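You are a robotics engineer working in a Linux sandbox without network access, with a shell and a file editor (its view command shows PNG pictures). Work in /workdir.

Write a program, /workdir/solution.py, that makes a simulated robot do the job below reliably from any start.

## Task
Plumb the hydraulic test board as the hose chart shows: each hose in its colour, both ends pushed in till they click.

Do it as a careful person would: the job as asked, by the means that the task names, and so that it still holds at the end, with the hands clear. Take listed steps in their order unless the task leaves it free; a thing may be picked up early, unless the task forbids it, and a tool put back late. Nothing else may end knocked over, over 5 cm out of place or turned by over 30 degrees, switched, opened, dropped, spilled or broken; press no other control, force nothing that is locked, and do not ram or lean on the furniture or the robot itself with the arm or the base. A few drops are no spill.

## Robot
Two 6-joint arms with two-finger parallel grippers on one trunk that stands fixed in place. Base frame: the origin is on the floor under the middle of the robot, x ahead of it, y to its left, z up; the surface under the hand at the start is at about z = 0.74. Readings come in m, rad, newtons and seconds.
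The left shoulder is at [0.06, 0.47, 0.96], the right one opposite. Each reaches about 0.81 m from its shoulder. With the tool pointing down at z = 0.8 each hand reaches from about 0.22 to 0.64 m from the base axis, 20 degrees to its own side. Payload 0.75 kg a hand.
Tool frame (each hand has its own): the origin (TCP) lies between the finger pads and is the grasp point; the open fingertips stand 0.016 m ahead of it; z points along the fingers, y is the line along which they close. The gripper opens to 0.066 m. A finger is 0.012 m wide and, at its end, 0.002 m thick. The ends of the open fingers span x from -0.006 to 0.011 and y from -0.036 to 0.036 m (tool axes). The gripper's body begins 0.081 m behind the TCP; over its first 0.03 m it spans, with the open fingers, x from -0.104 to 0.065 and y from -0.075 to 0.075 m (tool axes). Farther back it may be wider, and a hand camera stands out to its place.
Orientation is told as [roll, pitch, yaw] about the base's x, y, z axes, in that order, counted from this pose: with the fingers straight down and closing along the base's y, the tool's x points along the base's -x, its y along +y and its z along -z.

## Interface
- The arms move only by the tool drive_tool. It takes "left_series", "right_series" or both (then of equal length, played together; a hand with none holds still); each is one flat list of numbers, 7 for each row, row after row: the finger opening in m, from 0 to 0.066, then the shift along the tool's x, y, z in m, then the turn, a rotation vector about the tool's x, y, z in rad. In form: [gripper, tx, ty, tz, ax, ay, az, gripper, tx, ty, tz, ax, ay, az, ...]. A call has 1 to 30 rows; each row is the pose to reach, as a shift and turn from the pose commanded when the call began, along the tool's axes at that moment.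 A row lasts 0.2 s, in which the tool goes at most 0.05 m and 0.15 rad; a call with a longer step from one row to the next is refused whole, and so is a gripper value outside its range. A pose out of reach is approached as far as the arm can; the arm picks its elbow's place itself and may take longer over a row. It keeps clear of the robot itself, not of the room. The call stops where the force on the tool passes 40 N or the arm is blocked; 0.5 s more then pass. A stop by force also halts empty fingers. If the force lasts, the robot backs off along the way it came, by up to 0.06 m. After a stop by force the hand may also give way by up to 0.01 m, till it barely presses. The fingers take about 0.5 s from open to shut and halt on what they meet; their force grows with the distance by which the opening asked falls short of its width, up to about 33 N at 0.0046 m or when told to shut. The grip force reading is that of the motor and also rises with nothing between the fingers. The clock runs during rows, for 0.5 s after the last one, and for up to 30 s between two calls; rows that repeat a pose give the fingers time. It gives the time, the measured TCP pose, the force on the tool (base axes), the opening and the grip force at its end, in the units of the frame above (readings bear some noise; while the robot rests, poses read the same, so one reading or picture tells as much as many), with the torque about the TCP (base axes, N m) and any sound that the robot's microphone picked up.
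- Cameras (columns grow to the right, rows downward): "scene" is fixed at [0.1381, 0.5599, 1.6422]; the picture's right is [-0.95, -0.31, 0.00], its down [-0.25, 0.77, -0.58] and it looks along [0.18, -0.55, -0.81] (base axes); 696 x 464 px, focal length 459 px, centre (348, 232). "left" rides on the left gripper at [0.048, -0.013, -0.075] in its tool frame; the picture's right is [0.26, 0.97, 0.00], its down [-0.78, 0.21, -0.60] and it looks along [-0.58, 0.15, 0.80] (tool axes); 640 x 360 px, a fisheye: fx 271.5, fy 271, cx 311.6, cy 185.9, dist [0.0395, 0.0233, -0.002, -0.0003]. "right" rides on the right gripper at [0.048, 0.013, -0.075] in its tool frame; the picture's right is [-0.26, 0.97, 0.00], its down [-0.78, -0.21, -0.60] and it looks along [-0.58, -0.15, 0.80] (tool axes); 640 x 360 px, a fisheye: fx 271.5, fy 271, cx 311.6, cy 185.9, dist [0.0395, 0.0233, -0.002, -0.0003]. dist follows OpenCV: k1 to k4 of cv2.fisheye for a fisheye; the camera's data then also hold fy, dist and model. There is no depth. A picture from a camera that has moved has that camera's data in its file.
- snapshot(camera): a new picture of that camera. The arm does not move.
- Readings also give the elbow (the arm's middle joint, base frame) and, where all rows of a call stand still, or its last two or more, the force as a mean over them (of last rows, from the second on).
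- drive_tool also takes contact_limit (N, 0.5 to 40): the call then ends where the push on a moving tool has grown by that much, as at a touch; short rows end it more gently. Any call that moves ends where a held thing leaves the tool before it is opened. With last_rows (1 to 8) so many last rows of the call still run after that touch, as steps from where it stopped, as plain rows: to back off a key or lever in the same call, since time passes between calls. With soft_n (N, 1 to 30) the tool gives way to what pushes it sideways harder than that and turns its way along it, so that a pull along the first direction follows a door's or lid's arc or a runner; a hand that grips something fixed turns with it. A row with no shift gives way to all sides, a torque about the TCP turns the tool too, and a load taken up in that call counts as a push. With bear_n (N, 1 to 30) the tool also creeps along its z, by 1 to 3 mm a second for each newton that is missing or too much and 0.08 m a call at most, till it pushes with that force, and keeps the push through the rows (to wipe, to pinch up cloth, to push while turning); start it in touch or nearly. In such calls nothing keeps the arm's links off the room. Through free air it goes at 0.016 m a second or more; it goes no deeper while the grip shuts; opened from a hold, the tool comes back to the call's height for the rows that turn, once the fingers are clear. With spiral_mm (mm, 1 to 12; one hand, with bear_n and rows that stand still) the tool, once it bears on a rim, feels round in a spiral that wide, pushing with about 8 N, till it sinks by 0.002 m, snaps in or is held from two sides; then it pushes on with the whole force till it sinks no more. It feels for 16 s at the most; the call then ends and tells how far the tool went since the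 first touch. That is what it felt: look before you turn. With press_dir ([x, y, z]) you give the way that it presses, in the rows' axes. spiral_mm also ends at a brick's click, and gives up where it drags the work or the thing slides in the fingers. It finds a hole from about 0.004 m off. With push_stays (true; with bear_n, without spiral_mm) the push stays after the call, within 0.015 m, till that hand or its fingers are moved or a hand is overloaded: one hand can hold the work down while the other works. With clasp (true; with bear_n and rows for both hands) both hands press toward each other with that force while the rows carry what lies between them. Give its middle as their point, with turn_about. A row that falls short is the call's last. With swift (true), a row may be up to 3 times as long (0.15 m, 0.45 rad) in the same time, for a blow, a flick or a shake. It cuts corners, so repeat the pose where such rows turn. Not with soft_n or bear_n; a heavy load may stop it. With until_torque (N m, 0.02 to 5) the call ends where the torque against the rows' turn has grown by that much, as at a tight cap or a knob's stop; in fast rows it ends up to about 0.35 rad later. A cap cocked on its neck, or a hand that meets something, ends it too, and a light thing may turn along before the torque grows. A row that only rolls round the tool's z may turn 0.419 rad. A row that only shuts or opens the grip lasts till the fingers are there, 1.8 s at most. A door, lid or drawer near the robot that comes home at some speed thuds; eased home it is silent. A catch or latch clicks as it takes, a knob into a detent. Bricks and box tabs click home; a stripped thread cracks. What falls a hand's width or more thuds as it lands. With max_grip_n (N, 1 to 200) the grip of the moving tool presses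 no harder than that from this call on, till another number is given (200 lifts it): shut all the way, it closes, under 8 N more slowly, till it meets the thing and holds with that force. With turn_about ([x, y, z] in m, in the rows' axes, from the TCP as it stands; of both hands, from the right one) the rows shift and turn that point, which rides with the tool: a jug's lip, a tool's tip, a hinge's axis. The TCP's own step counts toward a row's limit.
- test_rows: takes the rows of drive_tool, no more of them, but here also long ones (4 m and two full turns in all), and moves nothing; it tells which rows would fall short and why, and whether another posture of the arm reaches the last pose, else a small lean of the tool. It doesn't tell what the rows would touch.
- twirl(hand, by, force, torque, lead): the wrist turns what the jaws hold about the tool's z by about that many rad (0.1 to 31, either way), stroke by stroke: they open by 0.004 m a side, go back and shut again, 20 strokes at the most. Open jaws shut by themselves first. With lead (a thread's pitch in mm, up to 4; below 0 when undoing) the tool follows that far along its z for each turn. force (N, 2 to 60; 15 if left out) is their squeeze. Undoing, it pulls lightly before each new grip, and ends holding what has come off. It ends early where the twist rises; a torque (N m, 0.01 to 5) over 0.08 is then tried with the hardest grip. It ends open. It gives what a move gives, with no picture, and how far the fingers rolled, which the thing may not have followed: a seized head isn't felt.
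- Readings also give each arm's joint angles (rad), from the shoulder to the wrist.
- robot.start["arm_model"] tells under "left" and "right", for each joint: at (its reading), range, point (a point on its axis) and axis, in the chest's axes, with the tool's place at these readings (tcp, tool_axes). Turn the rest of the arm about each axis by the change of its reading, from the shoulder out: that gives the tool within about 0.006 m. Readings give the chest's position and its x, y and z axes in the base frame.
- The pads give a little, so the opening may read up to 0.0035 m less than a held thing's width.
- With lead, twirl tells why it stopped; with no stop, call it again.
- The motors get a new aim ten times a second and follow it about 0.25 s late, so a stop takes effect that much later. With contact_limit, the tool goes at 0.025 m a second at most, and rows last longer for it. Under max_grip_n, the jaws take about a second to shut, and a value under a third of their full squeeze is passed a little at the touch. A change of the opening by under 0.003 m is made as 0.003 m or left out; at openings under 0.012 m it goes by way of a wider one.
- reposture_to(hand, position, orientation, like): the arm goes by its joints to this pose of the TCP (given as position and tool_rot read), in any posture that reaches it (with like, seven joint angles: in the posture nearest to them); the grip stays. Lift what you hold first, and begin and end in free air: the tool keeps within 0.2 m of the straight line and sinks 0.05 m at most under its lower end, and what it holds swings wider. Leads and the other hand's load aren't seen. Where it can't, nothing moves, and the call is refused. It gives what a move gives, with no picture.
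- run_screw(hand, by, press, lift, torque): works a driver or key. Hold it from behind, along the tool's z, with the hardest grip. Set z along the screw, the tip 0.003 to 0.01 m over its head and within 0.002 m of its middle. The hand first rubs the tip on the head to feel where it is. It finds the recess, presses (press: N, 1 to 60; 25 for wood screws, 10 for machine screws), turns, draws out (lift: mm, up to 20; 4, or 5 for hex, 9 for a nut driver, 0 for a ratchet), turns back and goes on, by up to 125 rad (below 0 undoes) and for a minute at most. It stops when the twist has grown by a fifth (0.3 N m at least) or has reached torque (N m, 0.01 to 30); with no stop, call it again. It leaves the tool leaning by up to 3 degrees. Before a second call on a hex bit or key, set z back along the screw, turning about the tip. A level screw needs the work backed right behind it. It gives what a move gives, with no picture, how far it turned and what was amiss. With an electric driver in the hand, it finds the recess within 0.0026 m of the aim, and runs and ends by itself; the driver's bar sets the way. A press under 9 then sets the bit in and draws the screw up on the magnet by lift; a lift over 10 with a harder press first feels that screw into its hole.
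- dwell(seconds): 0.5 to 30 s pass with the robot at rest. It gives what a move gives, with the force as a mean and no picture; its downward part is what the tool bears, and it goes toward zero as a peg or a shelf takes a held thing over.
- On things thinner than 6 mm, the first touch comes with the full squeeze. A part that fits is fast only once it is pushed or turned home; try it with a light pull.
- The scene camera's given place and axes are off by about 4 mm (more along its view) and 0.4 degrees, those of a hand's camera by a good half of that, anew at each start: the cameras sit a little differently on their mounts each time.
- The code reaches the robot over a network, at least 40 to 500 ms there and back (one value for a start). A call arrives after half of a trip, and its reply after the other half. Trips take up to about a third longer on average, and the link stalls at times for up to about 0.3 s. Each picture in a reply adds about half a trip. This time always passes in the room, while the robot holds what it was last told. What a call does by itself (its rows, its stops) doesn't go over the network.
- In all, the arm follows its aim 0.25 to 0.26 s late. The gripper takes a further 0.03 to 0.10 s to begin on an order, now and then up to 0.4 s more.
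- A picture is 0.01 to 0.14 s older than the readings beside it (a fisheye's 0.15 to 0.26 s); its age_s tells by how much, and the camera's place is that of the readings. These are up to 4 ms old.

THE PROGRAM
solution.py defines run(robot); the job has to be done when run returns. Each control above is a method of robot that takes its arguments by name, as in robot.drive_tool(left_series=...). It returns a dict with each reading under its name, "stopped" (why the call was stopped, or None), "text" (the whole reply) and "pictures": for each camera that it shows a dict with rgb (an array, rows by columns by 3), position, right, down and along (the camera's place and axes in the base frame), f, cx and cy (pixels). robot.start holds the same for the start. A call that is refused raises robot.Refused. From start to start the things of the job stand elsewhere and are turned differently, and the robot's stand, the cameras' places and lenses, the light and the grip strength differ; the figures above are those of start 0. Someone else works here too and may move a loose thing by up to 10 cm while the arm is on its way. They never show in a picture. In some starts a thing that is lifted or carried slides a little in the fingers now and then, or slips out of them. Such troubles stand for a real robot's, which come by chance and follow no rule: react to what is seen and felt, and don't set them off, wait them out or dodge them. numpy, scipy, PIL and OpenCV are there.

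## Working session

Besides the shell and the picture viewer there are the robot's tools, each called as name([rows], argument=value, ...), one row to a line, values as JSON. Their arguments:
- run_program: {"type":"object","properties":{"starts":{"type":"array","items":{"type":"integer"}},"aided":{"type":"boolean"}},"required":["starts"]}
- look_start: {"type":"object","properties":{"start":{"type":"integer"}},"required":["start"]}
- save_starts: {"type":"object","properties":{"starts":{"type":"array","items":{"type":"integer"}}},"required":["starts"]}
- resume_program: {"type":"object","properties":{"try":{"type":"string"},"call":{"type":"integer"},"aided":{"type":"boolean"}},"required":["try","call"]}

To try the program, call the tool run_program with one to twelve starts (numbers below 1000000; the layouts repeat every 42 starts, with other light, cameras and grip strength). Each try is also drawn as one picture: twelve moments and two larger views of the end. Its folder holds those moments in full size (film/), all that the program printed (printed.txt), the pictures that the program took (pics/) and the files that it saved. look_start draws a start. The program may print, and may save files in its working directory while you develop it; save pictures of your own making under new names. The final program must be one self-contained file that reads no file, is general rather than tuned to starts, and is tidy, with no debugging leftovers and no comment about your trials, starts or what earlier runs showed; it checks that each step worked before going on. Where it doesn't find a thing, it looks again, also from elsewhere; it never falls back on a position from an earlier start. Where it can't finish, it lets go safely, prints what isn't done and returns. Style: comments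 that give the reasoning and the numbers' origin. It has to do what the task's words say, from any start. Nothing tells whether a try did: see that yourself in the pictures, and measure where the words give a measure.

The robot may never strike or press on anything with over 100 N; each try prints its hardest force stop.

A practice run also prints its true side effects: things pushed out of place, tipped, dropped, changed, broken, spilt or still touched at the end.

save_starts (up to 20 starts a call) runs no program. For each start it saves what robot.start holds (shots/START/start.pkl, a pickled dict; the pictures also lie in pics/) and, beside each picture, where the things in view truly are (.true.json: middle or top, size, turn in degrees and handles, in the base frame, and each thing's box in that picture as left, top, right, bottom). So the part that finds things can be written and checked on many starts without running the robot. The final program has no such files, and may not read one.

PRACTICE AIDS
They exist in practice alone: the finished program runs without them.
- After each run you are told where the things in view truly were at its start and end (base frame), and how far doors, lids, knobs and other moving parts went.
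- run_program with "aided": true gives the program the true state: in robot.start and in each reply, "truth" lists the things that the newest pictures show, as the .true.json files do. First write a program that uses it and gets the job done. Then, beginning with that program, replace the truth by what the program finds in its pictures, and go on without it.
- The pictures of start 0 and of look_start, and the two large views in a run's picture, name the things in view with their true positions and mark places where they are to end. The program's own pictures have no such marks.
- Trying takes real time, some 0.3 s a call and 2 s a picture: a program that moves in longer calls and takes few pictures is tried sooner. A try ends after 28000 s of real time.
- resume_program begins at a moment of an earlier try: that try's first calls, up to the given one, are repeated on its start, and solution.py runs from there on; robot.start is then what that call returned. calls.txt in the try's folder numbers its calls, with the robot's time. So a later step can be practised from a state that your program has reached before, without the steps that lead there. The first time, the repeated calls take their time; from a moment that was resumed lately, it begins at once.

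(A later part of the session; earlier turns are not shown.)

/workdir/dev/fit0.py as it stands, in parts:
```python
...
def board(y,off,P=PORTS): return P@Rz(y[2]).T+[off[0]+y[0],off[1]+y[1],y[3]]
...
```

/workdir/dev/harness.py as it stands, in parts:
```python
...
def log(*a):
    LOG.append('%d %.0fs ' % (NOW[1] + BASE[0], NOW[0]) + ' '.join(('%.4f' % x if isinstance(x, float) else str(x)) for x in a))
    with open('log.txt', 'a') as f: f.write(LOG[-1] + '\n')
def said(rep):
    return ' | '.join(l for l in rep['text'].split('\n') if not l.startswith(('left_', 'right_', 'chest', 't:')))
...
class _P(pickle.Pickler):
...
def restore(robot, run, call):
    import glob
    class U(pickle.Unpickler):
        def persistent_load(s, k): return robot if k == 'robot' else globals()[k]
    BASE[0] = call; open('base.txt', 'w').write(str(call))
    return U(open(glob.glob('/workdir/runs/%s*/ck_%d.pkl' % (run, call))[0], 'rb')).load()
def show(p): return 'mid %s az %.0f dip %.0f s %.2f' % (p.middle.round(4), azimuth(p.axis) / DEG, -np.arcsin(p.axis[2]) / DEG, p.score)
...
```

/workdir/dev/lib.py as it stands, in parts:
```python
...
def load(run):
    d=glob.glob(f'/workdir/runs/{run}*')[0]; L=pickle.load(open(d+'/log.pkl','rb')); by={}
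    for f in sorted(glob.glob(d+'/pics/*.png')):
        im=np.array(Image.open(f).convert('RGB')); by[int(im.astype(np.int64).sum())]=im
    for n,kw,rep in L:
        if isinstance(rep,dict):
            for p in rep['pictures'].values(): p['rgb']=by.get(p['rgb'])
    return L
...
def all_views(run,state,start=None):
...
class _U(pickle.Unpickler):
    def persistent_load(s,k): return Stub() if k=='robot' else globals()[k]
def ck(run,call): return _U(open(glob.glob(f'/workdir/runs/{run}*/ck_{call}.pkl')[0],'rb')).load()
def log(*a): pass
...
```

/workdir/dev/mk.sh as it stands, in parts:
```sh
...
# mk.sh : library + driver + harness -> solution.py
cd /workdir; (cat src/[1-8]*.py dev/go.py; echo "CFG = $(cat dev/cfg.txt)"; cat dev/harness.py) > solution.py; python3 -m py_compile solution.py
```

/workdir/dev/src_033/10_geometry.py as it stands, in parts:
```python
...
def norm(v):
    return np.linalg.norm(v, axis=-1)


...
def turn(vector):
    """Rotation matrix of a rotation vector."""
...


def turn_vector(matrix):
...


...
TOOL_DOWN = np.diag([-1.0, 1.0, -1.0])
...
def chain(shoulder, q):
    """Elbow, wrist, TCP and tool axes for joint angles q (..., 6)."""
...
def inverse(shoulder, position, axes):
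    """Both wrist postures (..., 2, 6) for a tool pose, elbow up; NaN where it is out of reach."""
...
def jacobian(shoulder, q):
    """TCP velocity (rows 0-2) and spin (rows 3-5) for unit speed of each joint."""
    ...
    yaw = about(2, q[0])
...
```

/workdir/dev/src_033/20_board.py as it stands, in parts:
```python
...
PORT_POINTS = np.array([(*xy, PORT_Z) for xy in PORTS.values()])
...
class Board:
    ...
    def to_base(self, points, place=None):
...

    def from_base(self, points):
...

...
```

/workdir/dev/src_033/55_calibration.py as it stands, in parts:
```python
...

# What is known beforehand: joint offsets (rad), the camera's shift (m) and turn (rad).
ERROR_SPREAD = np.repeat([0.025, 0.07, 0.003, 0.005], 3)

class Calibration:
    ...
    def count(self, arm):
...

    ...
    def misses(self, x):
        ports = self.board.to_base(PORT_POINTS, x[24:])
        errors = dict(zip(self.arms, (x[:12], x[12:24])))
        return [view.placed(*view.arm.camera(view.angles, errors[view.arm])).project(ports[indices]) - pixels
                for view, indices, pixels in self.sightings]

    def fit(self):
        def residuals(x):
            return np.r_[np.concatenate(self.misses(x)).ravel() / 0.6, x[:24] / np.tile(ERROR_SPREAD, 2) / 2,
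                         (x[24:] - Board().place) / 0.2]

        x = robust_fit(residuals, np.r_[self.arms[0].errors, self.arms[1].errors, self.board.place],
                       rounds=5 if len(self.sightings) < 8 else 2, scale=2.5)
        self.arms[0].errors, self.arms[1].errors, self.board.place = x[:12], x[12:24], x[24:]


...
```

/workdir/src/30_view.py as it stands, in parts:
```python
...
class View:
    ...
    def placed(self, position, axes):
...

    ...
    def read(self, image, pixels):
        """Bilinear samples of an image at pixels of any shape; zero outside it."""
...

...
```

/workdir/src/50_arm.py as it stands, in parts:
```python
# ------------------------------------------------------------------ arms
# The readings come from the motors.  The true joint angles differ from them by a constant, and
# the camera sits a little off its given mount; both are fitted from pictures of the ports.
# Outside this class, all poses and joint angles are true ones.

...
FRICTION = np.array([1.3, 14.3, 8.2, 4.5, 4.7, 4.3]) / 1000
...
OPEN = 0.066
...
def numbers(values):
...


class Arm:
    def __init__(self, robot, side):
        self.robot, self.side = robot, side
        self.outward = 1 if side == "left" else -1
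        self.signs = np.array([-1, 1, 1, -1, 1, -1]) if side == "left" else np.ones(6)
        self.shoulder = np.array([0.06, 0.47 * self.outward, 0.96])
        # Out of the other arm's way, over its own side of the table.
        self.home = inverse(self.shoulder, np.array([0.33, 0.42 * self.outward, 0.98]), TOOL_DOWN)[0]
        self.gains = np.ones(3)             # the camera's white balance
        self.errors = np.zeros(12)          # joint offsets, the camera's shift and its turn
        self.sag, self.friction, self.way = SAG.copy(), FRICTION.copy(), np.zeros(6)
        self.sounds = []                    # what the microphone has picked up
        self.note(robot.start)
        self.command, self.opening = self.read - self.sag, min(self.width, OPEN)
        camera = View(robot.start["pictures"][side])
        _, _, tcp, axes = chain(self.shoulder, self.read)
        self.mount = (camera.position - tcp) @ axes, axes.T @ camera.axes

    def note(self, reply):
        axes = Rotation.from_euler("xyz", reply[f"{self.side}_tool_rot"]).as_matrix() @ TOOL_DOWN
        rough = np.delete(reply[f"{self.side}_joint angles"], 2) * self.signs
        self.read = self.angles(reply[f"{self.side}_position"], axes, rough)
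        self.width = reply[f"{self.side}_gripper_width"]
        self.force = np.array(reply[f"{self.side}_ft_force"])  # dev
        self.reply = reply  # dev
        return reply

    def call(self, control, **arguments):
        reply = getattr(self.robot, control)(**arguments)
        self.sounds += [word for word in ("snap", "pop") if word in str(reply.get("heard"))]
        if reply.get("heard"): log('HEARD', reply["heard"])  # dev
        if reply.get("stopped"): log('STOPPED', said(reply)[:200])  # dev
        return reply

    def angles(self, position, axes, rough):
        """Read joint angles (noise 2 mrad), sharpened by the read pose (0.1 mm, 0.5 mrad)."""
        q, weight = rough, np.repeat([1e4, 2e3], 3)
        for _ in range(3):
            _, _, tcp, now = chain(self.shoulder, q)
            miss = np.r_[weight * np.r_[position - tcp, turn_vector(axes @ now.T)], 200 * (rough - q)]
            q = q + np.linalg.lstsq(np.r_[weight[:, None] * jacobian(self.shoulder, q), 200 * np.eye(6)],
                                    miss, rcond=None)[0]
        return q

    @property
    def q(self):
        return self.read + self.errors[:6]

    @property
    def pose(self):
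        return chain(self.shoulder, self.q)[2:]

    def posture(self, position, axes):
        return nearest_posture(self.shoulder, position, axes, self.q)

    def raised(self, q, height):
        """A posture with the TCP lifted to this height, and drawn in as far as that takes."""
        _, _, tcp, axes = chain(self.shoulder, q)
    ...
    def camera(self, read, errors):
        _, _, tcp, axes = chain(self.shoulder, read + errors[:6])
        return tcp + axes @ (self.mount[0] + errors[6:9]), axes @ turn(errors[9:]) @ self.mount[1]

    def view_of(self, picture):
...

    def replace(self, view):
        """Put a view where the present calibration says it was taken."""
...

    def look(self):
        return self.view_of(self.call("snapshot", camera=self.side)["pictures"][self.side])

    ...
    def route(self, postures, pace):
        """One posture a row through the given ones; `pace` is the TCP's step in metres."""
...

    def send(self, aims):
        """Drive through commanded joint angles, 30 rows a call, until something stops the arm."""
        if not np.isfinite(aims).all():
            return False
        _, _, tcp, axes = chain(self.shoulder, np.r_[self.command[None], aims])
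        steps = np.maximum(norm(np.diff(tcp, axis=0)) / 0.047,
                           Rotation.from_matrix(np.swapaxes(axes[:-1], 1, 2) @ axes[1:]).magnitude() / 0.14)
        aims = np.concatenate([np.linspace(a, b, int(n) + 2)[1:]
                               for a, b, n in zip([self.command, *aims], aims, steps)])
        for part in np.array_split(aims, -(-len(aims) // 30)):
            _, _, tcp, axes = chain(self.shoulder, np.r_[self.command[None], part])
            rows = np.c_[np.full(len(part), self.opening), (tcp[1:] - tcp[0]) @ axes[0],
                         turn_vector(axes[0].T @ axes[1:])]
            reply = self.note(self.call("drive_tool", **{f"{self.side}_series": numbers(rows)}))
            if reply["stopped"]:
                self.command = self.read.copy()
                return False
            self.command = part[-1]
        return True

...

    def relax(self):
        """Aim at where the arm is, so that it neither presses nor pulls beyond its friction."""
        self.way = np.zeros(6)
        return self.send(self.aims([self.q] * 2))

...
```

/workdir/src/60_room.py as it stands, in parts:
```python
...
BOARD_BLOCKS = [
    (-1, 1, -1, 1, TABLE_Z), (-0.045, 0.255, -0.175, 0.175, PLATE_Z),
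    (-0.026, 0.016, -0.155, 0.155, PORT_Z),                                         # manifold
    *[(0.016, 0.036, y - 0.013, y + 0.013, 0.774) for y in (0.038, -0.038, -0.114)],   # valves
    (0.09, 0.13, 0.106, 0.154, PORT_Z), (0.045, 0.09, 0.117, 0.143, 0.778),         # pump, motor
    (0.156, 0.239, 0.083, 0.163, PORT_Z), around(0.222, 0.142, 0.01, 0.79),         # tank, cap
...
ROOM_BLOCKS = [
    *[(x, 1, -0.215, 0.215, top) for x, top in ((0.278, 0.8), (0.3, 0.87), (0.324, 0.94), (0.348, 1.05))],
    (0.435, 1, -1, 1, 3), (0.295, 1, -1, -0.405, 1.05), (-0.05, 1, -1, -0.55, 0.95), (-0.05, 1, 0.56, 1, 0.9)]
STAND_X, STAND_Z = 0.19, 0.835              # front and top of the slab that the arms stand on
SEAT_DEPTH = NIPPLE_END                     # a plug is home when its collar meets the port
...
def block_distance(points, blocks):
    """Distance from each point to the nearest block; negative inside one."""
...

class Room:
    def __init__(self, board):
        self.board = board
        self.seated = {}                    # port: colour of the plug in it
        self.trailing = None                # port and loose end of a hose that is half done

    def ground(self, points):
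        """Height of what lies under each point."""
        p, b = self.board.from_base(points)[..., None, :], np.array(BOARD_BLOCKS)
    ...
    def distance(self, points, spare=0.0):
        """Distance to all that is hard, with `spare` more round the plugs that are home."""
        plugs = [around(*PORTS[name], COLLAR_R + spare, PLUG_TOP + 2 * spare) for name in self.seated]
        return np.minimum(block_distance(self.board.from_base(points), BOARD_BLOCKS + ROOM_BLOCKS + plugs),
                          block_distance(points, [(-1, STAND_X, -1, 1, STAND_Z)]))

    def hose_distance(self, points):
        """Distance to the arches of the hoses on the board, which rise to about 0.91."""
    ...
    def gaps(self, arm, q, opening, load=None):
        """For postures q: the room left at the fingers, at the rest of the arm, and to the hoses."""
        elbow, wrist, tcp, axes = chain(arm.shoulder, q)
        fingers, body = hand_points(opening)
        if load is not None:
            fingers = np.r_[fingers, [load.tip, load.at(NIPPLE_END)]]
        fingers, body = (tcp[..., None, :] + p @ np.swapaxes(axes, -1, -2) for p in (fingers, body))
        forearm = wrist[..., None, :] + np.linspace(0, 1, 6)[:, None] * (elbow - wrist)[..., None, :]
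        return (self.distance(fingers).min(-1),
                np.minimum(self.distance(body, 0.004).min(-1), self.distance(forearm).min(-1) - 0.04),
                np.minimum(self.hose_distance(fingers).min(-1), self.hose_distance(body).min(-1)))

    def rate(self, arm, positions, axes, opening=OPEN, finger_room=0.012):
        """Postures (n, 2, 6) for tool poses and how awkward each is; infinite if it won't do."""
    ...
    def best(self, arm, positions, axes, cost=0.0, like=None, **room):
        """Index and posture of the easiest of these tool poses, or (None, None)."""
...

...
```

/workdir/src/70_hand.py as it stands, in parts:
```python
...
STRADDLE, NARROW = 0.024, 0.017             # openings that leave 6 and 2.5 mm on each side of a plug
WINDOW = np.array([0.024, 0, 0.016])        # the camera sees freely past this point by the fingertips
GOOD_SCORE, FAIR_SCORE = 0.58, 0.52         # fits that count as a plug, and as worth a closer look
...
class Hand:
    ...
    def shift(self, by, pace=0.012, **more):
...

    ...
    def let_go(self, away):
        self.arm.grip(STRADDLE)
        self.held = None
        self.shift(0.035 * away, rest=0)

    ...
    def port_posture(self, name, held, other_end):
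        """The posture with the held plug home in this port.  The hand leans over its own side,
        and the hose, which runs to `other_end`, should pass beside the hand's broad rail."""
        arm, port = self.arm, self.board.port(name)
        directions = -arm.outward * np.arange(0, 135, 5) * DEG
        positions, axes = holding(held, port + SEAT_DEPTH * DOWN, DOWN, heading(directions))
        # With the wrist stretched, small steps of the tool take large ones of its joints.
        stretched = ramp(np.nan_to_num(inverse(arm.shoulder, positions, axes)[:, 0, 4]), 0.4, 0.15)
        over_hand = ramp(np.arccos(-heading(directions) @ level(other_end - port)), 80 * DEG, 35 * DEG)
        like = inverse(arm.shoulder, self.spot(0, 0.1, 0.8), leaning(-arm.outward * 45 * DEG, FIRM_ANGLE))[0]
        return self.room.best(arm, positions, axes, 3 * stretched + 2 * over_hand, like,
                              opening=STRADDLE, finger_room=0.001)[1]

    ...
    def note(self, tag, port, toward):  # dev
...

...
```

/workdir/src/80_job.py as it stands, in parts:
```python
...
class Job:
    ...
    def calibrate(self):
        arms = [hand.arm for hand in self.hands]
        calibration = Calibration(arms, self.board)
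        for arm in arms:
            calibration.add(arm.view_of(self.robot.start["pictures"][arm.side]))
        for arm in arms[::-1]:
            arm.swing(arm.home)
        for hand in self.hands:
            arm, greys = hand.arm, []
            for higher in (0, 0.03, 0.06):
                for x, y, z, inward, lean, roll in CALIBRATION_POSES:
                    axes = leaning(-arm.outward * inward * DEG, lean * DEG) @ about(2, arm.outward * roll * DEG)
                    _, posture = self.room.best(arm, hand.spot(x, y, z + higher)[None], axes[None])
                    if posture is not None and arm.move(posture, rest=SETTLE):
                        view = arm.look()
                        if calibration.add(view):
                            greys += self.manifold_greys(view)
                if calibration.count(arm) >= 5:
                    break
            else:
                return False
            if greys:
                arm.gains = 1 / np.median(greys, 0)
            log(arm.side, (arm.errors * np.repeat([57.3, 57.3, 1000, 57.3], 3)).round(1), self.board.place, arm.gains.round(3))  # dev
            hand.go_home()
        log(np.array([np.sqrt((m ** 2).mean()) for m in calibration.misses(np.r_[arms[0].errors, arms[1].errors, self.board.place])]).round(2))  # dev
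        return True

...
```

View /workdir/v/a.png

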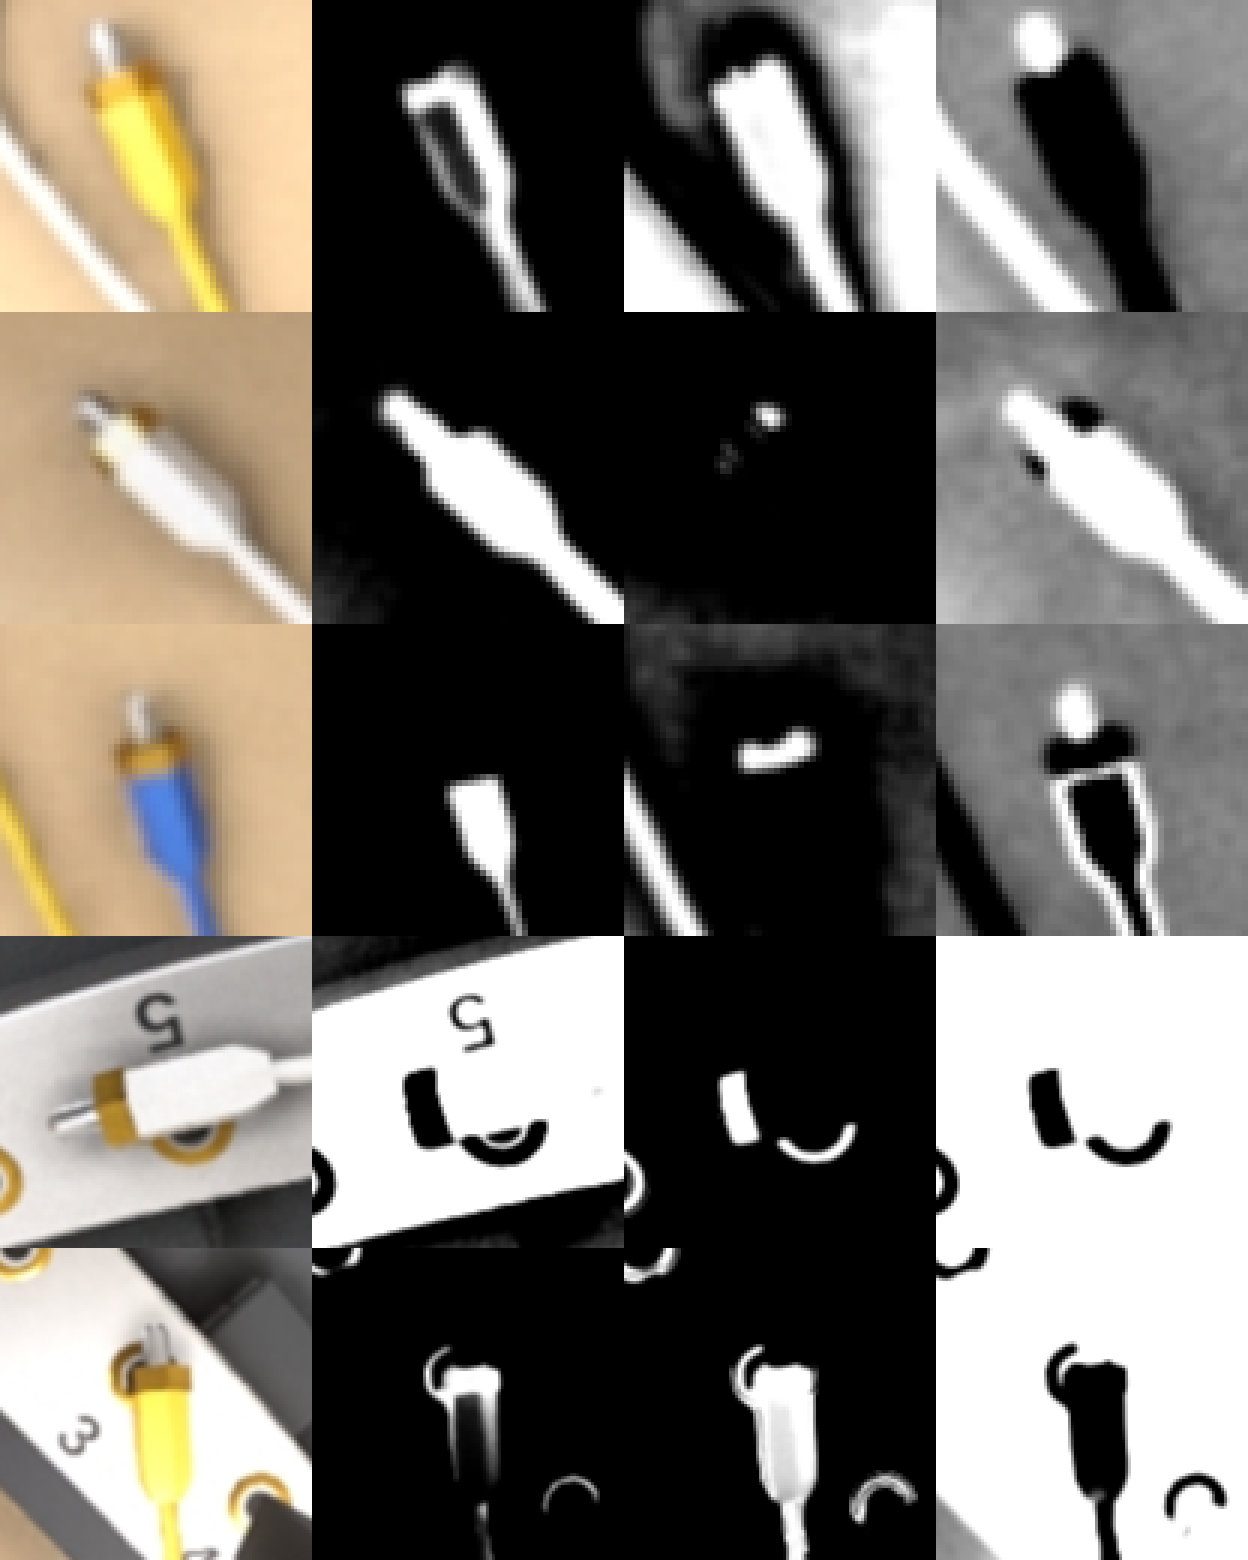

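```bash
cd /workdir; grep "close look" runs/034_start10/log.txt | cut -c1-120; grep -h "close look" runs/03[0-4]*/log.txt | sed 's/.* s \([0-9.]*\).*/\1/' | sort -n | uniq -c | tr '\n' ';'
```

```text
41 98s   close look mid [0.2599 0.3968 0.7474] az -179 dip 1 s 0.81 
63 150s   close look mid [ 0.2994 -0.0257  0.785 ] az -92 dip 3 s 0.58 
81 188s   close look mid [ 0.3843 -0.2366  0.7466] az 179 dip -1 s 0.64 [true [-7.3 -5.4 -0.6] dip 0]
100 230s   close look mid [0.2982 0.0523 0.7856] az 106 dip 8 s 0.61 [true [-7.2 -6.3  0.4] dip 2]
123 286s   close look mid [ 0.6116 -0.2375  0.7504] az 8 dip -2 s 0.73 [true [-7.6 -7.5 -4.4] dip 0]
145 352s   close look mid [0.3042 0.0441 0.7904] az 50 dip 20 s 0.57 [true [-7.2 -6.1 -3.4] dip 12]
153 367s   close look mid [0.4377 0.102  0.7369] az -140 dip 84 s 0.30 [true [-140.7  -64.    50.1] dip 12]
165 396s   close look mid [0.3053 0.0444 0.7879] az 51 dip 15 s 0.67 [true [-8.3 -6.4 -0.9] dip 12]
193 452s   close look mid [0.6087 0.1716 0.7981] az 46 dip 38 s 0.36 
204 482s   close look mid [0.4369 0.0575 0.7582] az -11 dip 6 s 0.11 
214 503s   close look mid [0.4574 0.1135 0.7989] az -99 dip 82 s 0.43 
223 524s   close look mid [0.6103 0.1717 0.7999] az 73 dip 18 s 0.36 
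231 542s   close look mid [ 0.4497 -0.0202  0.7529] az 11 dip -3 s 0.11 
240 562s   close look mid [0.6147 0.1525 0.7813] az -30 dip -37 s 0.40 
252 596s   close look mid [0.3071 0.0159 0.8003] az 174 dip 76 s 0.43 
258 606s   close look mid [0.615  0.1512 0.7807] az -25 dip -40 s 0.43 
282 656s   close look mid [0.6114 0.1725 0.795 ] az 74 dip 7 s 0.35 
291 678s   close look mid [0.6116 0.1675 0.7831] az 64 dip 15 s 0.37 
300 702s   close look mid [0.6093 0.1718 0.8009] az 70 dip 17 s 0.38 
309 725s   close look mid [0.4527 0.1119 0.7965] az 4 dip 55 s 0.46 
318 744s   close look mid [0.6196 0.1701 0.8059] az 76 dip 19 s 0.38 
328 768s   close look mid [0.6097 0.1828 0.7896] az -32 dip -21 s 0.37 
343 797s   close look mid [0.327  0.3629 0.7457] az -166 dip 1 s 0.79 [true [-0.  -6.9  0.3] dip 0]
367 851s   close look mid [0.3285 0.2417 0.7557] az 108 dip 1 s 0.74 [true [-2.5 -7.7  2.3] dip 0]
383 881s   close look mid [0.331  0.2646 0.7505] az 103 dip 14 s 0.79 [true [-1.  -7.6  0.5] dip 14]
391 902s   close look mid [0.3325 0.2644 0.7491] az 104 dip 15 s 0.66 [true [-2.5 -7.4  1.9] dip 14]
416 951s   close look mid [0.2641 0.313  0.7467] az 172 dip -1 s 0.74 [true [-1.1 -6.  -0.7] dip 0]
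440 1003s   close look mid [0.3489 0.2724 0.7511] az 125 dip 23 s 0.64 [true [-2.9 -7.4 -1.1] dip 24]
457 1034s   close look mid [0.3247 0.2939 0.75  ] az 103 dip 3 s 0.76 [true [-1.7 -5.9 -3. ] dip 6]
      2 0.11;      1 0.30;      1 0.35;      2 0.36;      2 0.37;      2 0.38;      1 0.40;      3 0.43;      1 0.46;      1 0.49;      1 0.57;      1 0.58;      1 0.59;      4 0.60;      4 0.61;      2 0.62;      4 0.63;      4 0.64;      1 0.65;      4 0.66;      5 0.67;      2 0.68;      4 0.69;      3 0.70;      9 0.71;      8 0.72;      8 0.73;     11 0.74;      5 0.75;      4 0.76;     10 0.77;      5 0.78;      6 0.79;      2 0.80;      2 0.81;      5 0.82;      1 0.83;      1 0.84;
```

```bash
cd /workdir; python3 - <<'E'
def sub(f,a,b,n=1):
    s=open(f).read(); assert s.count(a)>=1,(f,a); assert n!=1 or s.count(a)==1,(f,a,s.count(a)); open(f,'w').write(s.replace(a,b))
f='src/50_arm.py'
sub(f,'''# The readings come from the motors.  The true joint angles differ from them by a constant, and
# the camera sits a little off its given mount; both are fitted from pictures of the ports.
''','''# The readings come from the motors.  The true joint angles differ from them by a constant, and
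# the camera and the shoulder sit a little off their places; all is fitted from pictures of the ports.
''')
sub(f,'self.shoulder = np.array([0.06, 0.47 * self.outward, 0.96])','self.nominal = np.array([0.06, 0.47 * self.outward, 0.96])      # the shoulder, as the robot has it')
sub(f,'self.home = inverse(self.shoulder,','self.home = inverse(self.nominal,')
sub(f,"self.errors = np.zeros(12)          # joint offsets, the camera's shift and its turn","self.errors = np.zeros(15)          # joint offsets, the camera's shift and turn, the shoulder's shift")
sub(f,'_, _, tcp, axes = chain(self.shoulder, self.read)','_, _, tcp, axes = chain(self.nominal, self.read)')
sub(f,'_, _, tcp, now = chain(self.shoulder, q)','_, _, tcp, now = chain(self.nominal, q)')
sub(f,'weight[:, None] * jacobian(self.shoulder, q)','weight[:, None] * jacobian(self.nominal, q)')
sub(f,'''    @property
    def q(self):''','''    @property
    def shoulder(self):
        return self.nominal + self.errors[12:]

    @property
    def q(self):''')
sub(f,'''        _, _, tcp, axes = chain(self.shoulder, read + errors[:6])
        return tcp + axes @ (self.mount[0] + errors[6:9]), axes @ turn(errors[9:]) @ self.mount[1]''','''        _, _, tcp, axes = chain(self.nominal + errors[12:], read + errors[:6])
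        return tcp + axes @ (self.mount[0] + errors[6:9]), axes @ turn(errors[9:12]) @ self.mount[1]''')
s=open(f).read(); i=s.index('    def send(self'); j=s.index('    def relax(self')
open(f,'w').write(s[:i]+'''    def drive(self, aims):
        """Drive through commanded joint angles, 30 rows a call, until something stops the arm."""
        _, _, tcp, axes = chain(self.nominal, np.r_[self.command[None], aims])
        steps = np.maximum(norm(np.diff(tcp, axis=0)) / 0.047,
                           Rotation.from_matrix(np.swapaxes(axes[:-1], 1, 2) @ axes[1:]).magnitude() / 0.14)
        aims = np.concatenate([np.linspace(a, b, int(n) + 2)[1:]
                               for a, b, n in zip([self.command, *aims], aims, steps)])
        for part in np.array_split(aims, -(-len(aims) // 30)):
            _, _, tcp, axes = chain(self.nominal, np.r_[self.command[None], part])
            rows = np.c_[np.full(len(part), self.opening), (tcp[1:] - tcp[0]) @ axes[0],
                         turn_vector(axes[0].T @ axes[1:])]
            reply = self.call("drive_tool", **{f"{self.side}_series": numbers(rows)})
            if reply is None or reply["stopped"] or "out of reach" in reply["text"]:
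                # After a stop the robot aims at where it is.  After a row that fell short, which
                # ends the call, its aim has to be set anew, as all rows count from it.
                if not (reply and reply["stopped"]):
                    self.command = self.read - self.sag
                    self.swing(self.command)
                return False
            self.command = part[-1]
        return True

    def swing(self, aim):
        """Go by the joints to these commanded angles."""
        _, _, tcp, axes = chain(self.nominal, aim)
        reply = self.call(
            "reposture_to", hand=self.side, position=numbers(tcp), like=numbers(np.insert(aim * self.signs, 2, 0)),
            orientation=numbers(Rotation.from_matrix(axes @ TOOL_DOWN).as_euler("xyz")))
        if reply is None or reply["stopped"]:
            return False
        self.command = aim
        return True

    def send(self, aims):
        """Go through commanded joint angles.  Rows of poses can't tell the robot which way to take
        past the stretched wrist, so that bit of the way, 0.1 rad to either side, goes by the joints."""
        if not np.isfinite(aims).all():
            return False
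        pitch = aims[:, 4] * np.sign(self.command[4])
        if pitch.min() > -0.1:
            return self.drive(aims)
        beyond = int(np.argmax(pitch <= -0.1))
        before = int(np.argmax(pitch < 0.1))
        if before and not self.drive(aims[:before]):
            return False
        return (self.swing(aims[beyond]) or self.drive(aims[before:beyond + 1])) and self.send(aims[beyond:])

    def move(self, *postures, pace=0.035, opening=None, rest=1, learn=True):
        """Go through postures and stand still for `rest` rows.  Tells whether the arm got there."""
        if not np.isfinite(postures).all():
            return False
        if opening is not None:
            self.opening = float(np.clip(opening, 0, OPEN))
        start, path = self.q, self.route(postures, pace)
        aims = self.aims(path)
        done = self.send(np.r_[aims, np.tile(aims[-1], (rest, 1))])
        miss = self.q - path[-1]
        if done and learn and np.abs(miss).max() < 0.025:
            clear = np.abs(path[-1] - path[max(0, len(path) - 6)] if len(path) > 5 else path[-1] - start) > 0.01
            self.sag += 0.3 * miss * clear
            self.friction = np.clip(self.friction - 0.15 * miss * clear * self.way, 0.3 * FRICTION, 2 * FRICTION)
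        if np.abs(miss).max() > 0.05: log('MISS', miss.round(2))  # dev
        return done

'''+s[j:])
sub(f,'''        self.reply = reply  # dev
        return reply

    def call(self, control, **arguments):
        reply = getattr(self.robot, control)(**arguments)
        self.sounds += [word for word in ("snap", "pop") if word in str(reply.get("heard"))]
        if reply.get("heard"): log('HEARD', reply["heard"])  # dev
        if reply.get("stopped"): log('STOPPED', said(reply)[:200])  # dev
        return reply
''','''        self.sounds += [word for word in ("snap", "pop") if word in str(reply.get("heard"))]
        if reply.get("heard"): log('HEARD', reply["heard"])  # dev

    def call(self, control, **arguments):
        """The robot's reply to a move, or None if it refused."""
        try:
            reply = getattr(self.robot, control)(**arguments)
        except self.robot.Refused as refusal:  # dev
            log('REFUSED', control, refusal); return None  # dev
        except self.robot.Refused:
            return None
        self.note(reply)
        if reply["stopped"]:
            self.command = self.read.copy()
            log('STOPPED', said(reply)[:200])  # dev
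        if "out of reach" in reply["text"]: log('SHORT', said(reply)[:200])  # dev
        if "leant" in reply["text"]: log('LEANT', said(reply)[:200])  # dev
        return reply
''')
sub(f,'''        return self.view_of(self.call("snapshot", camera=self.side)["pictures"][self.side])''','''        reply = self.robot.snapshot(camera=self.side)
        self.listen(reply)
        return self.view_of(reply["pictures"][self.side])''')
sub(f,'''        self.sounds += [word for word in ("snap", "pop") if word in str(reply.get("heard"))]
''','''        self.listen(reply)

    def listen(self, reply):
        self.sounds += [word for word in ("snap", "pop") if word in str(reply.get("heard"))]
''')
sub(f,'''                # After a stop the robot aims at where it is.  After a row that fell short, which
                # ends the call, its aim has to be set anew, as all rows count from it.
''','''                # A row that falls short ends the call, and leaves the robot's aim unknown.  That
                # has to be set anew, as all rows count from it.
''')
sub(f,'''            self.command = self.read.copy()
            log(''','''            self.command = self.read.copy()     # after a stop the robot aims at where it is
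            log(''')
f='src/55_calibration.py'
sub(f,'''joint offsets (rad), the camera's shift (m) and turn (rad).
ERROR_SPREAD = np.repeat([0.025, 0.07, 0.003, 0.005], 3)''','''the arm's and the wrist's joint offsets (rad), the camera's shift (m)
# and turn (rad), the shoulder's shift (m).
ERROR_SPREAD = np.repeat([0.025, 0.07, 0.003, 0.005, 0.003], 3)''')
sub(f,'''        ports = self.board.to_base(PORT_POINTS, x[24:])
        errors = dict(zip(self.arms, (x[:12], x[12:24])))''','''        ports = self.board.to_base(PORT_POINTS, x[-3:])
        errors = dict(zip(self.arms, np.split(x[:-3], 2)))''')
sub(f,'''x[:24] / np.tile(ERROR_SPREAD, 2) / 2,
                         (x[24:] - Board().place) / 0.2]''','''x[:-3] / np.tile(ERROR_SPREAD, 2) / 2,
                         (x[-3:] - Board().place) / 0.2]''')
sub(f,'''        self.arms[0].errors, self.arms[1].errors, self.board.place = x[:12], x[12:24], x[24:]''','''        (self.arms[0].errors, self.arms[1].errors), self.board.place = np.split(x[:-3], 2), x[-3:]''')
f='src/80_job.py'
sub(f,'''            arm.swing(arm.home)
''','''            arm.swing(arm.aims([arm.home])[0]) or arm.move(arm.home)
''')
sub(f,'np.repeat([57.3, 57.3, 1000, 57.3], 3)','np.repeat([57.3, 57.3, 1000, 57.3, 1000], 3)')
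f='src/60_room.py'
sub(f,'''        return np.minimum(block_distance(self.board.from_base(points), BOARD_BLOCKS + ROOM_BLOCKS + plugs),
                          block_distance(points, [(-1, STAND_X, -1, 1, STAND_Z)]))
''','''        return np.minimum(block_distance(self.board.from_base(points), BOARD_BLOCKS + ROOM_BLOCKS + plugs),
                          block_distance(points, STAND))
''')
sub(f,'''STAND_X, STAND_Z = 0.19, 0.835              # front and top of the slab that the arms stand on''','''STAND = [(-1, 0.19, -1, 1, 0.835)]          # the slab that the arms stand on, in the base frame''')
sub(f,'''        fingers, body = (tcp[..., None, :] + p @ np.swapaxes(axes, -1, -2) for p in (fingers, body))
        forearm = wrist[..., None, :] + np.linspace(0, 1, 6)[:, None] * (elbow - wrist)[..., None, :]
        return (self.distance(fingers).min(-1),
                np.minimum(self.distance(body, 0.004).min(-1), self.distance(forearm).min(-1) - 0.04),
                np.minimum(self.hose_distance(fingers).min(-1), self.hose_distance(body).min(-1)))
''','''        # The robot keeps off its own stand by where it reads the hand to be, so that has to fit too.
        as_read = placed(body, *chain(arm.nominal, q - arm.errors[:6])[2:])
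        fingers, body = placed(fingers, tcp, axes), placed(body, tcp, axes)
        forearm = wrist[..., None, :] + np.linspace(0, 1, 6)[:, None] * (elbow - wrist)[..., None, :]
        return (self.distance(fingers).min(-1),
                np.min([self.distance(body, 0.004).min(-1), self.distance(forearm).min(-1) - 0.04,
                        block_distance(as_read, STAND).min(-1)], 0),
                np.minimum(self.hose_distance(fingers).min(-1), self.hose_distance(body).min(-1)))
''')
sub(f,'''class Room:''','''def placed(points, origin, axes):
    return origin[..., None, :] + points @ np.swapaxes(axes, -1, -2)


class Room:''')
f='src/70_hand.py'
sub(f,'''        return self.room.best(arm, positions, axes, 3 * stretched + 2 * over_hand, like,
                              opening=STRADDLE, finger_room=0.001)[1]''','''        _, backed_off = self.room.rate(arm, positions - BACK_OFF * axes[..., 2], axes, STRADDLE, 0.001)
        cost = 3 * stretched + 2 * over_hand + np.where(np.isfinite(backed_off).any(1), 0, 5)
        return self.room.best(arm, positions, axes, cost, like, opening=STRADDLE, finger_room=0.001)[1]''')
sub(f,'self.shift(0.035 * away, rest=0)','self.shift(BACK_OFF * away, rest=0)')
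sub(f,'''WINDOW = np.array''','''BACK_OFF = 0.03                             # takes the open fingers well off a plug
WINDOW = np.array''')
# dev loaders
open('dev/harness.py','a').write('''def upgrade(job):
    for h in job.hands:
        a = h.arm
        if 'shoulder' in a.__dict__: a.nominal = a.__dict__.pop('shoulder'); a.errors = np.r_[a.errors, 0, 0, 0]
    if not hasattr(job, 'resting'): job.resting = []
    return job
''')
sub('dev/harness.py',"    return U(open(glob.glob('/workdir/runs/%s*/ck_%d.pkl' % (run, call))[0], 'rb')).load()","    return upgrade(U(open(glob.glob('/workdir/runs/%s*/ck_%d.pkl' % (run, call))[0], 'rb')).load())")
sub('dev/lib.py',"def ck(run,call): return _U(open(glob.glob(f'/workdir/runs/{run}*/ck_{call}.pkl')[0],'rb')).load()","""exec('def upgrade'+open('/workdir/dev/harness.py').read().split('def upgrade')[1])
def cks(run): return sorted(int(f.split('ck_')[1][:-4]) for f in glob.glob(f'/workdir/runs/{run}*/ck_*'))
def ck(run,call=None): return upgrade(_U(open(glob.glob(f'/workdir/runs/{run}*/ck_{call or cks(run)[0]}.pkl')[0],'rb')).load())
def views(run):
    job=ck(run); V=all_views(run,{'e':[h.arm.errors for h in job.hands]})
    for v in V: v.gains=job.hands[v.arm.side=='right'].arm.gains
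    return job,{v.call:v for v in V}""")
E
grep -n "heard" -l runs/03*/log.txt | head -1; python3 - <<'E'
import pickle,glob,collections
C=collections.Counter()
for f in glob.glob('/workdir/runs/0[2-3]*/log.pkl'):
    for n,kw,rep in pickle.load(open(f,'rb')):
        if isinstance(rep,dict) and 'heard' in rep: C[n,str(rep['heard'])]+=1
print(C)
E
```

```text
Counter({('drive_tool', 'snap'): 79, ('drive_tool', 'pop'): 16})
```

```bash
cd /workdir; wc -l src/*.py; cat src/10_geometry.py src/20_board.py
```

```text
  134 src/10_geometry.py
   44 src/20_board.py
  207 src/30_view.py
  161 src/40_plugs.py
  241 src/50_arm.py
   56 src/55_calibration.py
  155 src/60_room.py
  544 src/70_hand.py
  258 src/80_job.py
 1800 total
import copy
import itertools

import cv2
import numpy as np
from scipy.spatial.transform import Rotation
from scipy.special import erf

UP = np.array([0.0, 0.0, 1.0])
DOWN = -UP
DEG = np.pi / 180


def unit(v):
    v = np.asarray(v, float)
    return v / (np.linalg.norm(v, axis=-1, keepdims=True) + 1e-12)


def norm(v):
    return np.linalg.norm(v, axis=-1)


def dot(a, b):
    return np.sum(a * b, axis=-1)


def turn(vector):
    """Rotation matrix of a rotation vector."""
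    return cv2.Rodrigues(np.asarray(vector, float))[0]


def turn_vector(matrix):
    return Rotation.from_matrix(matrix).as_rotvec()


def about(axis, angle):
    """Rotation matrices about x (0), y (1) or z (2), for one angle or an array of them."""
    angle = np.asarray(angle, float)
    m = np.zeros(angle.shape + (3, 3))
    i, j = (axis + 1) % 3, (axis + 2) % 3
    m[..., axis, axis] = 1
    m[..., i, i] = m[..., j, j] = np.cos(angle)
    m[..., j, i] = np.sin(angle)
    m[..., i, j] = -m[..., j, i]
    return m


def heading(angle):
    angle = np.asarray(angle, float)
    return np.stack([np.cos(angle), np.sin(angle), 0 * angle], -1)


def azimuth(v):
    return np.arctan2(v[..., 1], v[..., 0])


def leaning(direction, lean):
    """Tool axes that point `lean` off the vertical toward azimuth `direction`, camera side low."""
    return about(2, direction) @ about(1, -lean) @ TOOL_DOWN


def robust_fit(residuals, x, rounds=4, scale=1.5):
    """Gauss-Newton with Cauchy weights; residuals come in units of their own scatter."""
    x = np.array(x, float)
    for _ in range(rounds):
        r = residuals(x)
        jac = np.stack([(residuals(x + 1e-6 * e) - r) / 1e-6 for e in np.eye(len(x))], 1)
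        step = np.linalg.lstsq(jac, -r, rcond=None)[0] if np.median(np.abs(r)) > 3 * scale else 0 * x
        for _ in range(4):
            w = 1 / (1 + ((r + jac @ step) / scale) ** 2)
            step = -np.linalg.solve(jac.T @ (jac * w[:, None]) + 1e-6 * np.eye(len(x)), jac.T @ (w * r))
        x += step
    return x


# ------------------------------------------------------------------ arm kinematics
# Link sizes and joint ranges are those of robot.start["arm_model"].  The wrist's three axes
# meet in a point, so the inverse is in closed form.  Joints here: yaw, shoulder, elbow,
# forearm roll, wrist pitch, tool roll, counted in the right arm's sense for both arms.

TOOL_DOWN = np.diag([-1.0, 1.0, -1.0])
TOOL_IN_WRIST = np.array([[0.0, 0, 1], [0, 1, 0], [-1, 0, 0]])
UPPER_ARM, UPPER_ARM_KINK = np.hypot(0.06, 0.3), np.arctan2(0.06, 0.3)
FOREARM, HAND = 0.3, 0.1997
JOINT_MIN = np.array([-3.054, -1.815, 0.035, -3.054, -1.833, -3.054])
JOINT_MAX = np.array([3.054, 1.222, 3.107, 3.054, 2.199, 3.054])


def spare_range(q):
    """How far each joint is from its limits.  The elbow is straight at UPPER_ARM_KINK, and the
    arm is hard to steer near there."""
    return np.minimum(q - JOINT_MIN - [0, 0, UPPER_ARM_KINK + 0.15, 0, 0, 0], JOINT_MAX - q)


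def chain(shoulder, q):
    """Elbow, wrist, TCP and tool axes for joint angles q (..., 6)."""
    q = np.asarray(q, float)
    yaw = about(2, q[..., 0])
    elbow = shoulder + UPPER_ARM * (yaw @ about(1, q[..., 1] + UPPER_ARM_KINK))[..., 2]
    fore = yaw @ about(1, q[..., 1] + q[..., 2] - np.pi / 2)
    wrist = elbow + FOREARM * fore[..., 0]
    axes = fore @ about(0, q[..., 3]) @ about(1, q[..., 4]) @ about(0, q[..., 5]) @ TOOL_IN_WRIST
    return elbow, wrist, wrist + HAND * axes[..., 2], axes


def inverse(shoulder, position, axes):
    """Both wrist postures (..., 2, 6) for a tool pose, elbow up; NaN where it is out of reach."""
    w = position - HAND * axes[..., 2] - shoulder
    out, far = np.hypot(w[..., 0], w[..., 1]), norm(w)
    with np.errstate(invalid="ignore"):
        upper = np.arctan2(out, w[..., 2]) - np.arccos(
            (UPPER_ARM ** 2 + far ** 2 - FOREARM ** 2) / (2 * UPPER_ARM * far))
    fore = np.arctan2(out - UPPER_ARM * np.sin(upper), w[..., 2] - UPPER_ARM * np.cos(upper))
    yaw, lift = azimuth(w), upper - UPPER_ARM_KINK
    m = np.swapaxes(about(2, yaw) @ about(1, fore - np.pi / 2), -1, -2) @ axes @ TOOL_IN_WRIST.T
    pitch = np.arccos(np.clip(m[..., 0, 0], -1, 1))
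    return np.stack([np.stack([yaw, lift, fore - lift, np.arctan2(s * m[..., 1, 0], -s * m[..., 2, 0]),
                               s * pitch, np.arctan2(s * m[..., 0, 1], s * m[..., 0, 2])], -1)
                     for s in (1, -1)], -2)


def nearest_posture(shoulder, position, axes, like):
    """The posture for one pose that continues from `like` (angles may run past +-pi)."""
    both = like + (inverse(shoulder, position, axes) - like + np.pi) % (2 * np.pi) - np.pi
    return both[np.argmin(np.nan_to_num(np.abs(both - like).sum(-1), nan=99))]


def jacobian(shoulder, q):
    """TCP velocity (rows 0-2) and spin (rows 3-5) for unit speed of each joint."""
    elbow, wrist, tcp, axes = chain(shoulder, q)
    yaw = about(2, q[0])
    rolled = yaw @ about(1, q[1] + q[2] - np.pi / 2) @ about(0, q[3])
    hinges = np.array([UP, yaw[:, 1], yaw[:, 1], rolled[:, 0], rolled[:, 1], axes[:, 2]])
    return np.r_[np.cross(hinges, tcp - np.array([shoulder, shoulder, elbow, wrist, wrist, wrist])).T, hinges.T]


# ------------------------------------------------------------------ the job
# Board frame: origin under the middle of the manifold's row of ports, x away from the robot,
# y along the row, z as in the base frame.  The sizes are the board's own, measured from
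# calibrated hand-camera pictures; where the board stands is found anew in each run.

TABLE_Z, PLATE_Z, PORT_Z = 0.74, 0.748, 0.78
PORTS = {name: (0.0, 0.038 * (3.5 - i)) for i, name in enumerate("PT123456")}
PORTS.update({"pump": (0.110, 0.130), "tank": (0.180, 0.105),
              "boom base": (0.085, 0.035), "boom rod": (0.155, 0.035),
              "stick base": (0.085, -0.045), "stick rod": (0.155, -0.045),
              "bucket base": (0.085, -0.125), "bucket rod": (0.155, -0.125)})
PORT_NAMES = list(PORTS)
PORT_POINTS = np.array([(*xy, PORT_Z) for xy in PORTS.values()])
RING_INNER, RING_OUTER = 0.0045, 0.0075     # the brass ring round each port

# The hose chart, from left to right.
CHART = [("red", "P", "pump"), ("blue", "T", "tank"),
         ("yellow", "1", "boom base"), ("yellow", "2", "boom rod"),
         ("green", "3", "stick base"), ("green", "4", "stick rod"),
         ("white", "5", "bucket base"), ("white", "6", "bucket rod")]

# A plug, by distance back from its tip: steel nipple, brass hexagon collar, coloured
# hexagon body, taper.  The hexagons' radii are to their corners.
NIPPLE_END, COLLAR_END, BODY_END, PLUG_LENGTH = 0.009, 0.014, 0.0305, 0.036
NIPPLE_R, COLLAR_R, BODY_R, HOSE_R = 0.0025, 0.007, 0.0063, 0.002
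HOSE_LENGTH = 0.257                         # between the two plugs


class Board:
    def __init__(self):
        self.place = np.array([0.34, 0.0, 0.0])     # x, y, yaw; a first guess of where to look

    def to_base(self, points, place=None):
        x, y, yaw = self.place if place is None else place
        return np.asarray(points, float) @ about(2, yaw).T + [x, y, 0]

    def from_base(self, points):
        x, y, yaw = self.place
        return (np.asarray(points, float) - [x, y, 0]) @ about(2, yaw)

    def port(self, name):
        return self.to_base((*PORTS[name], PORT_Z))
```

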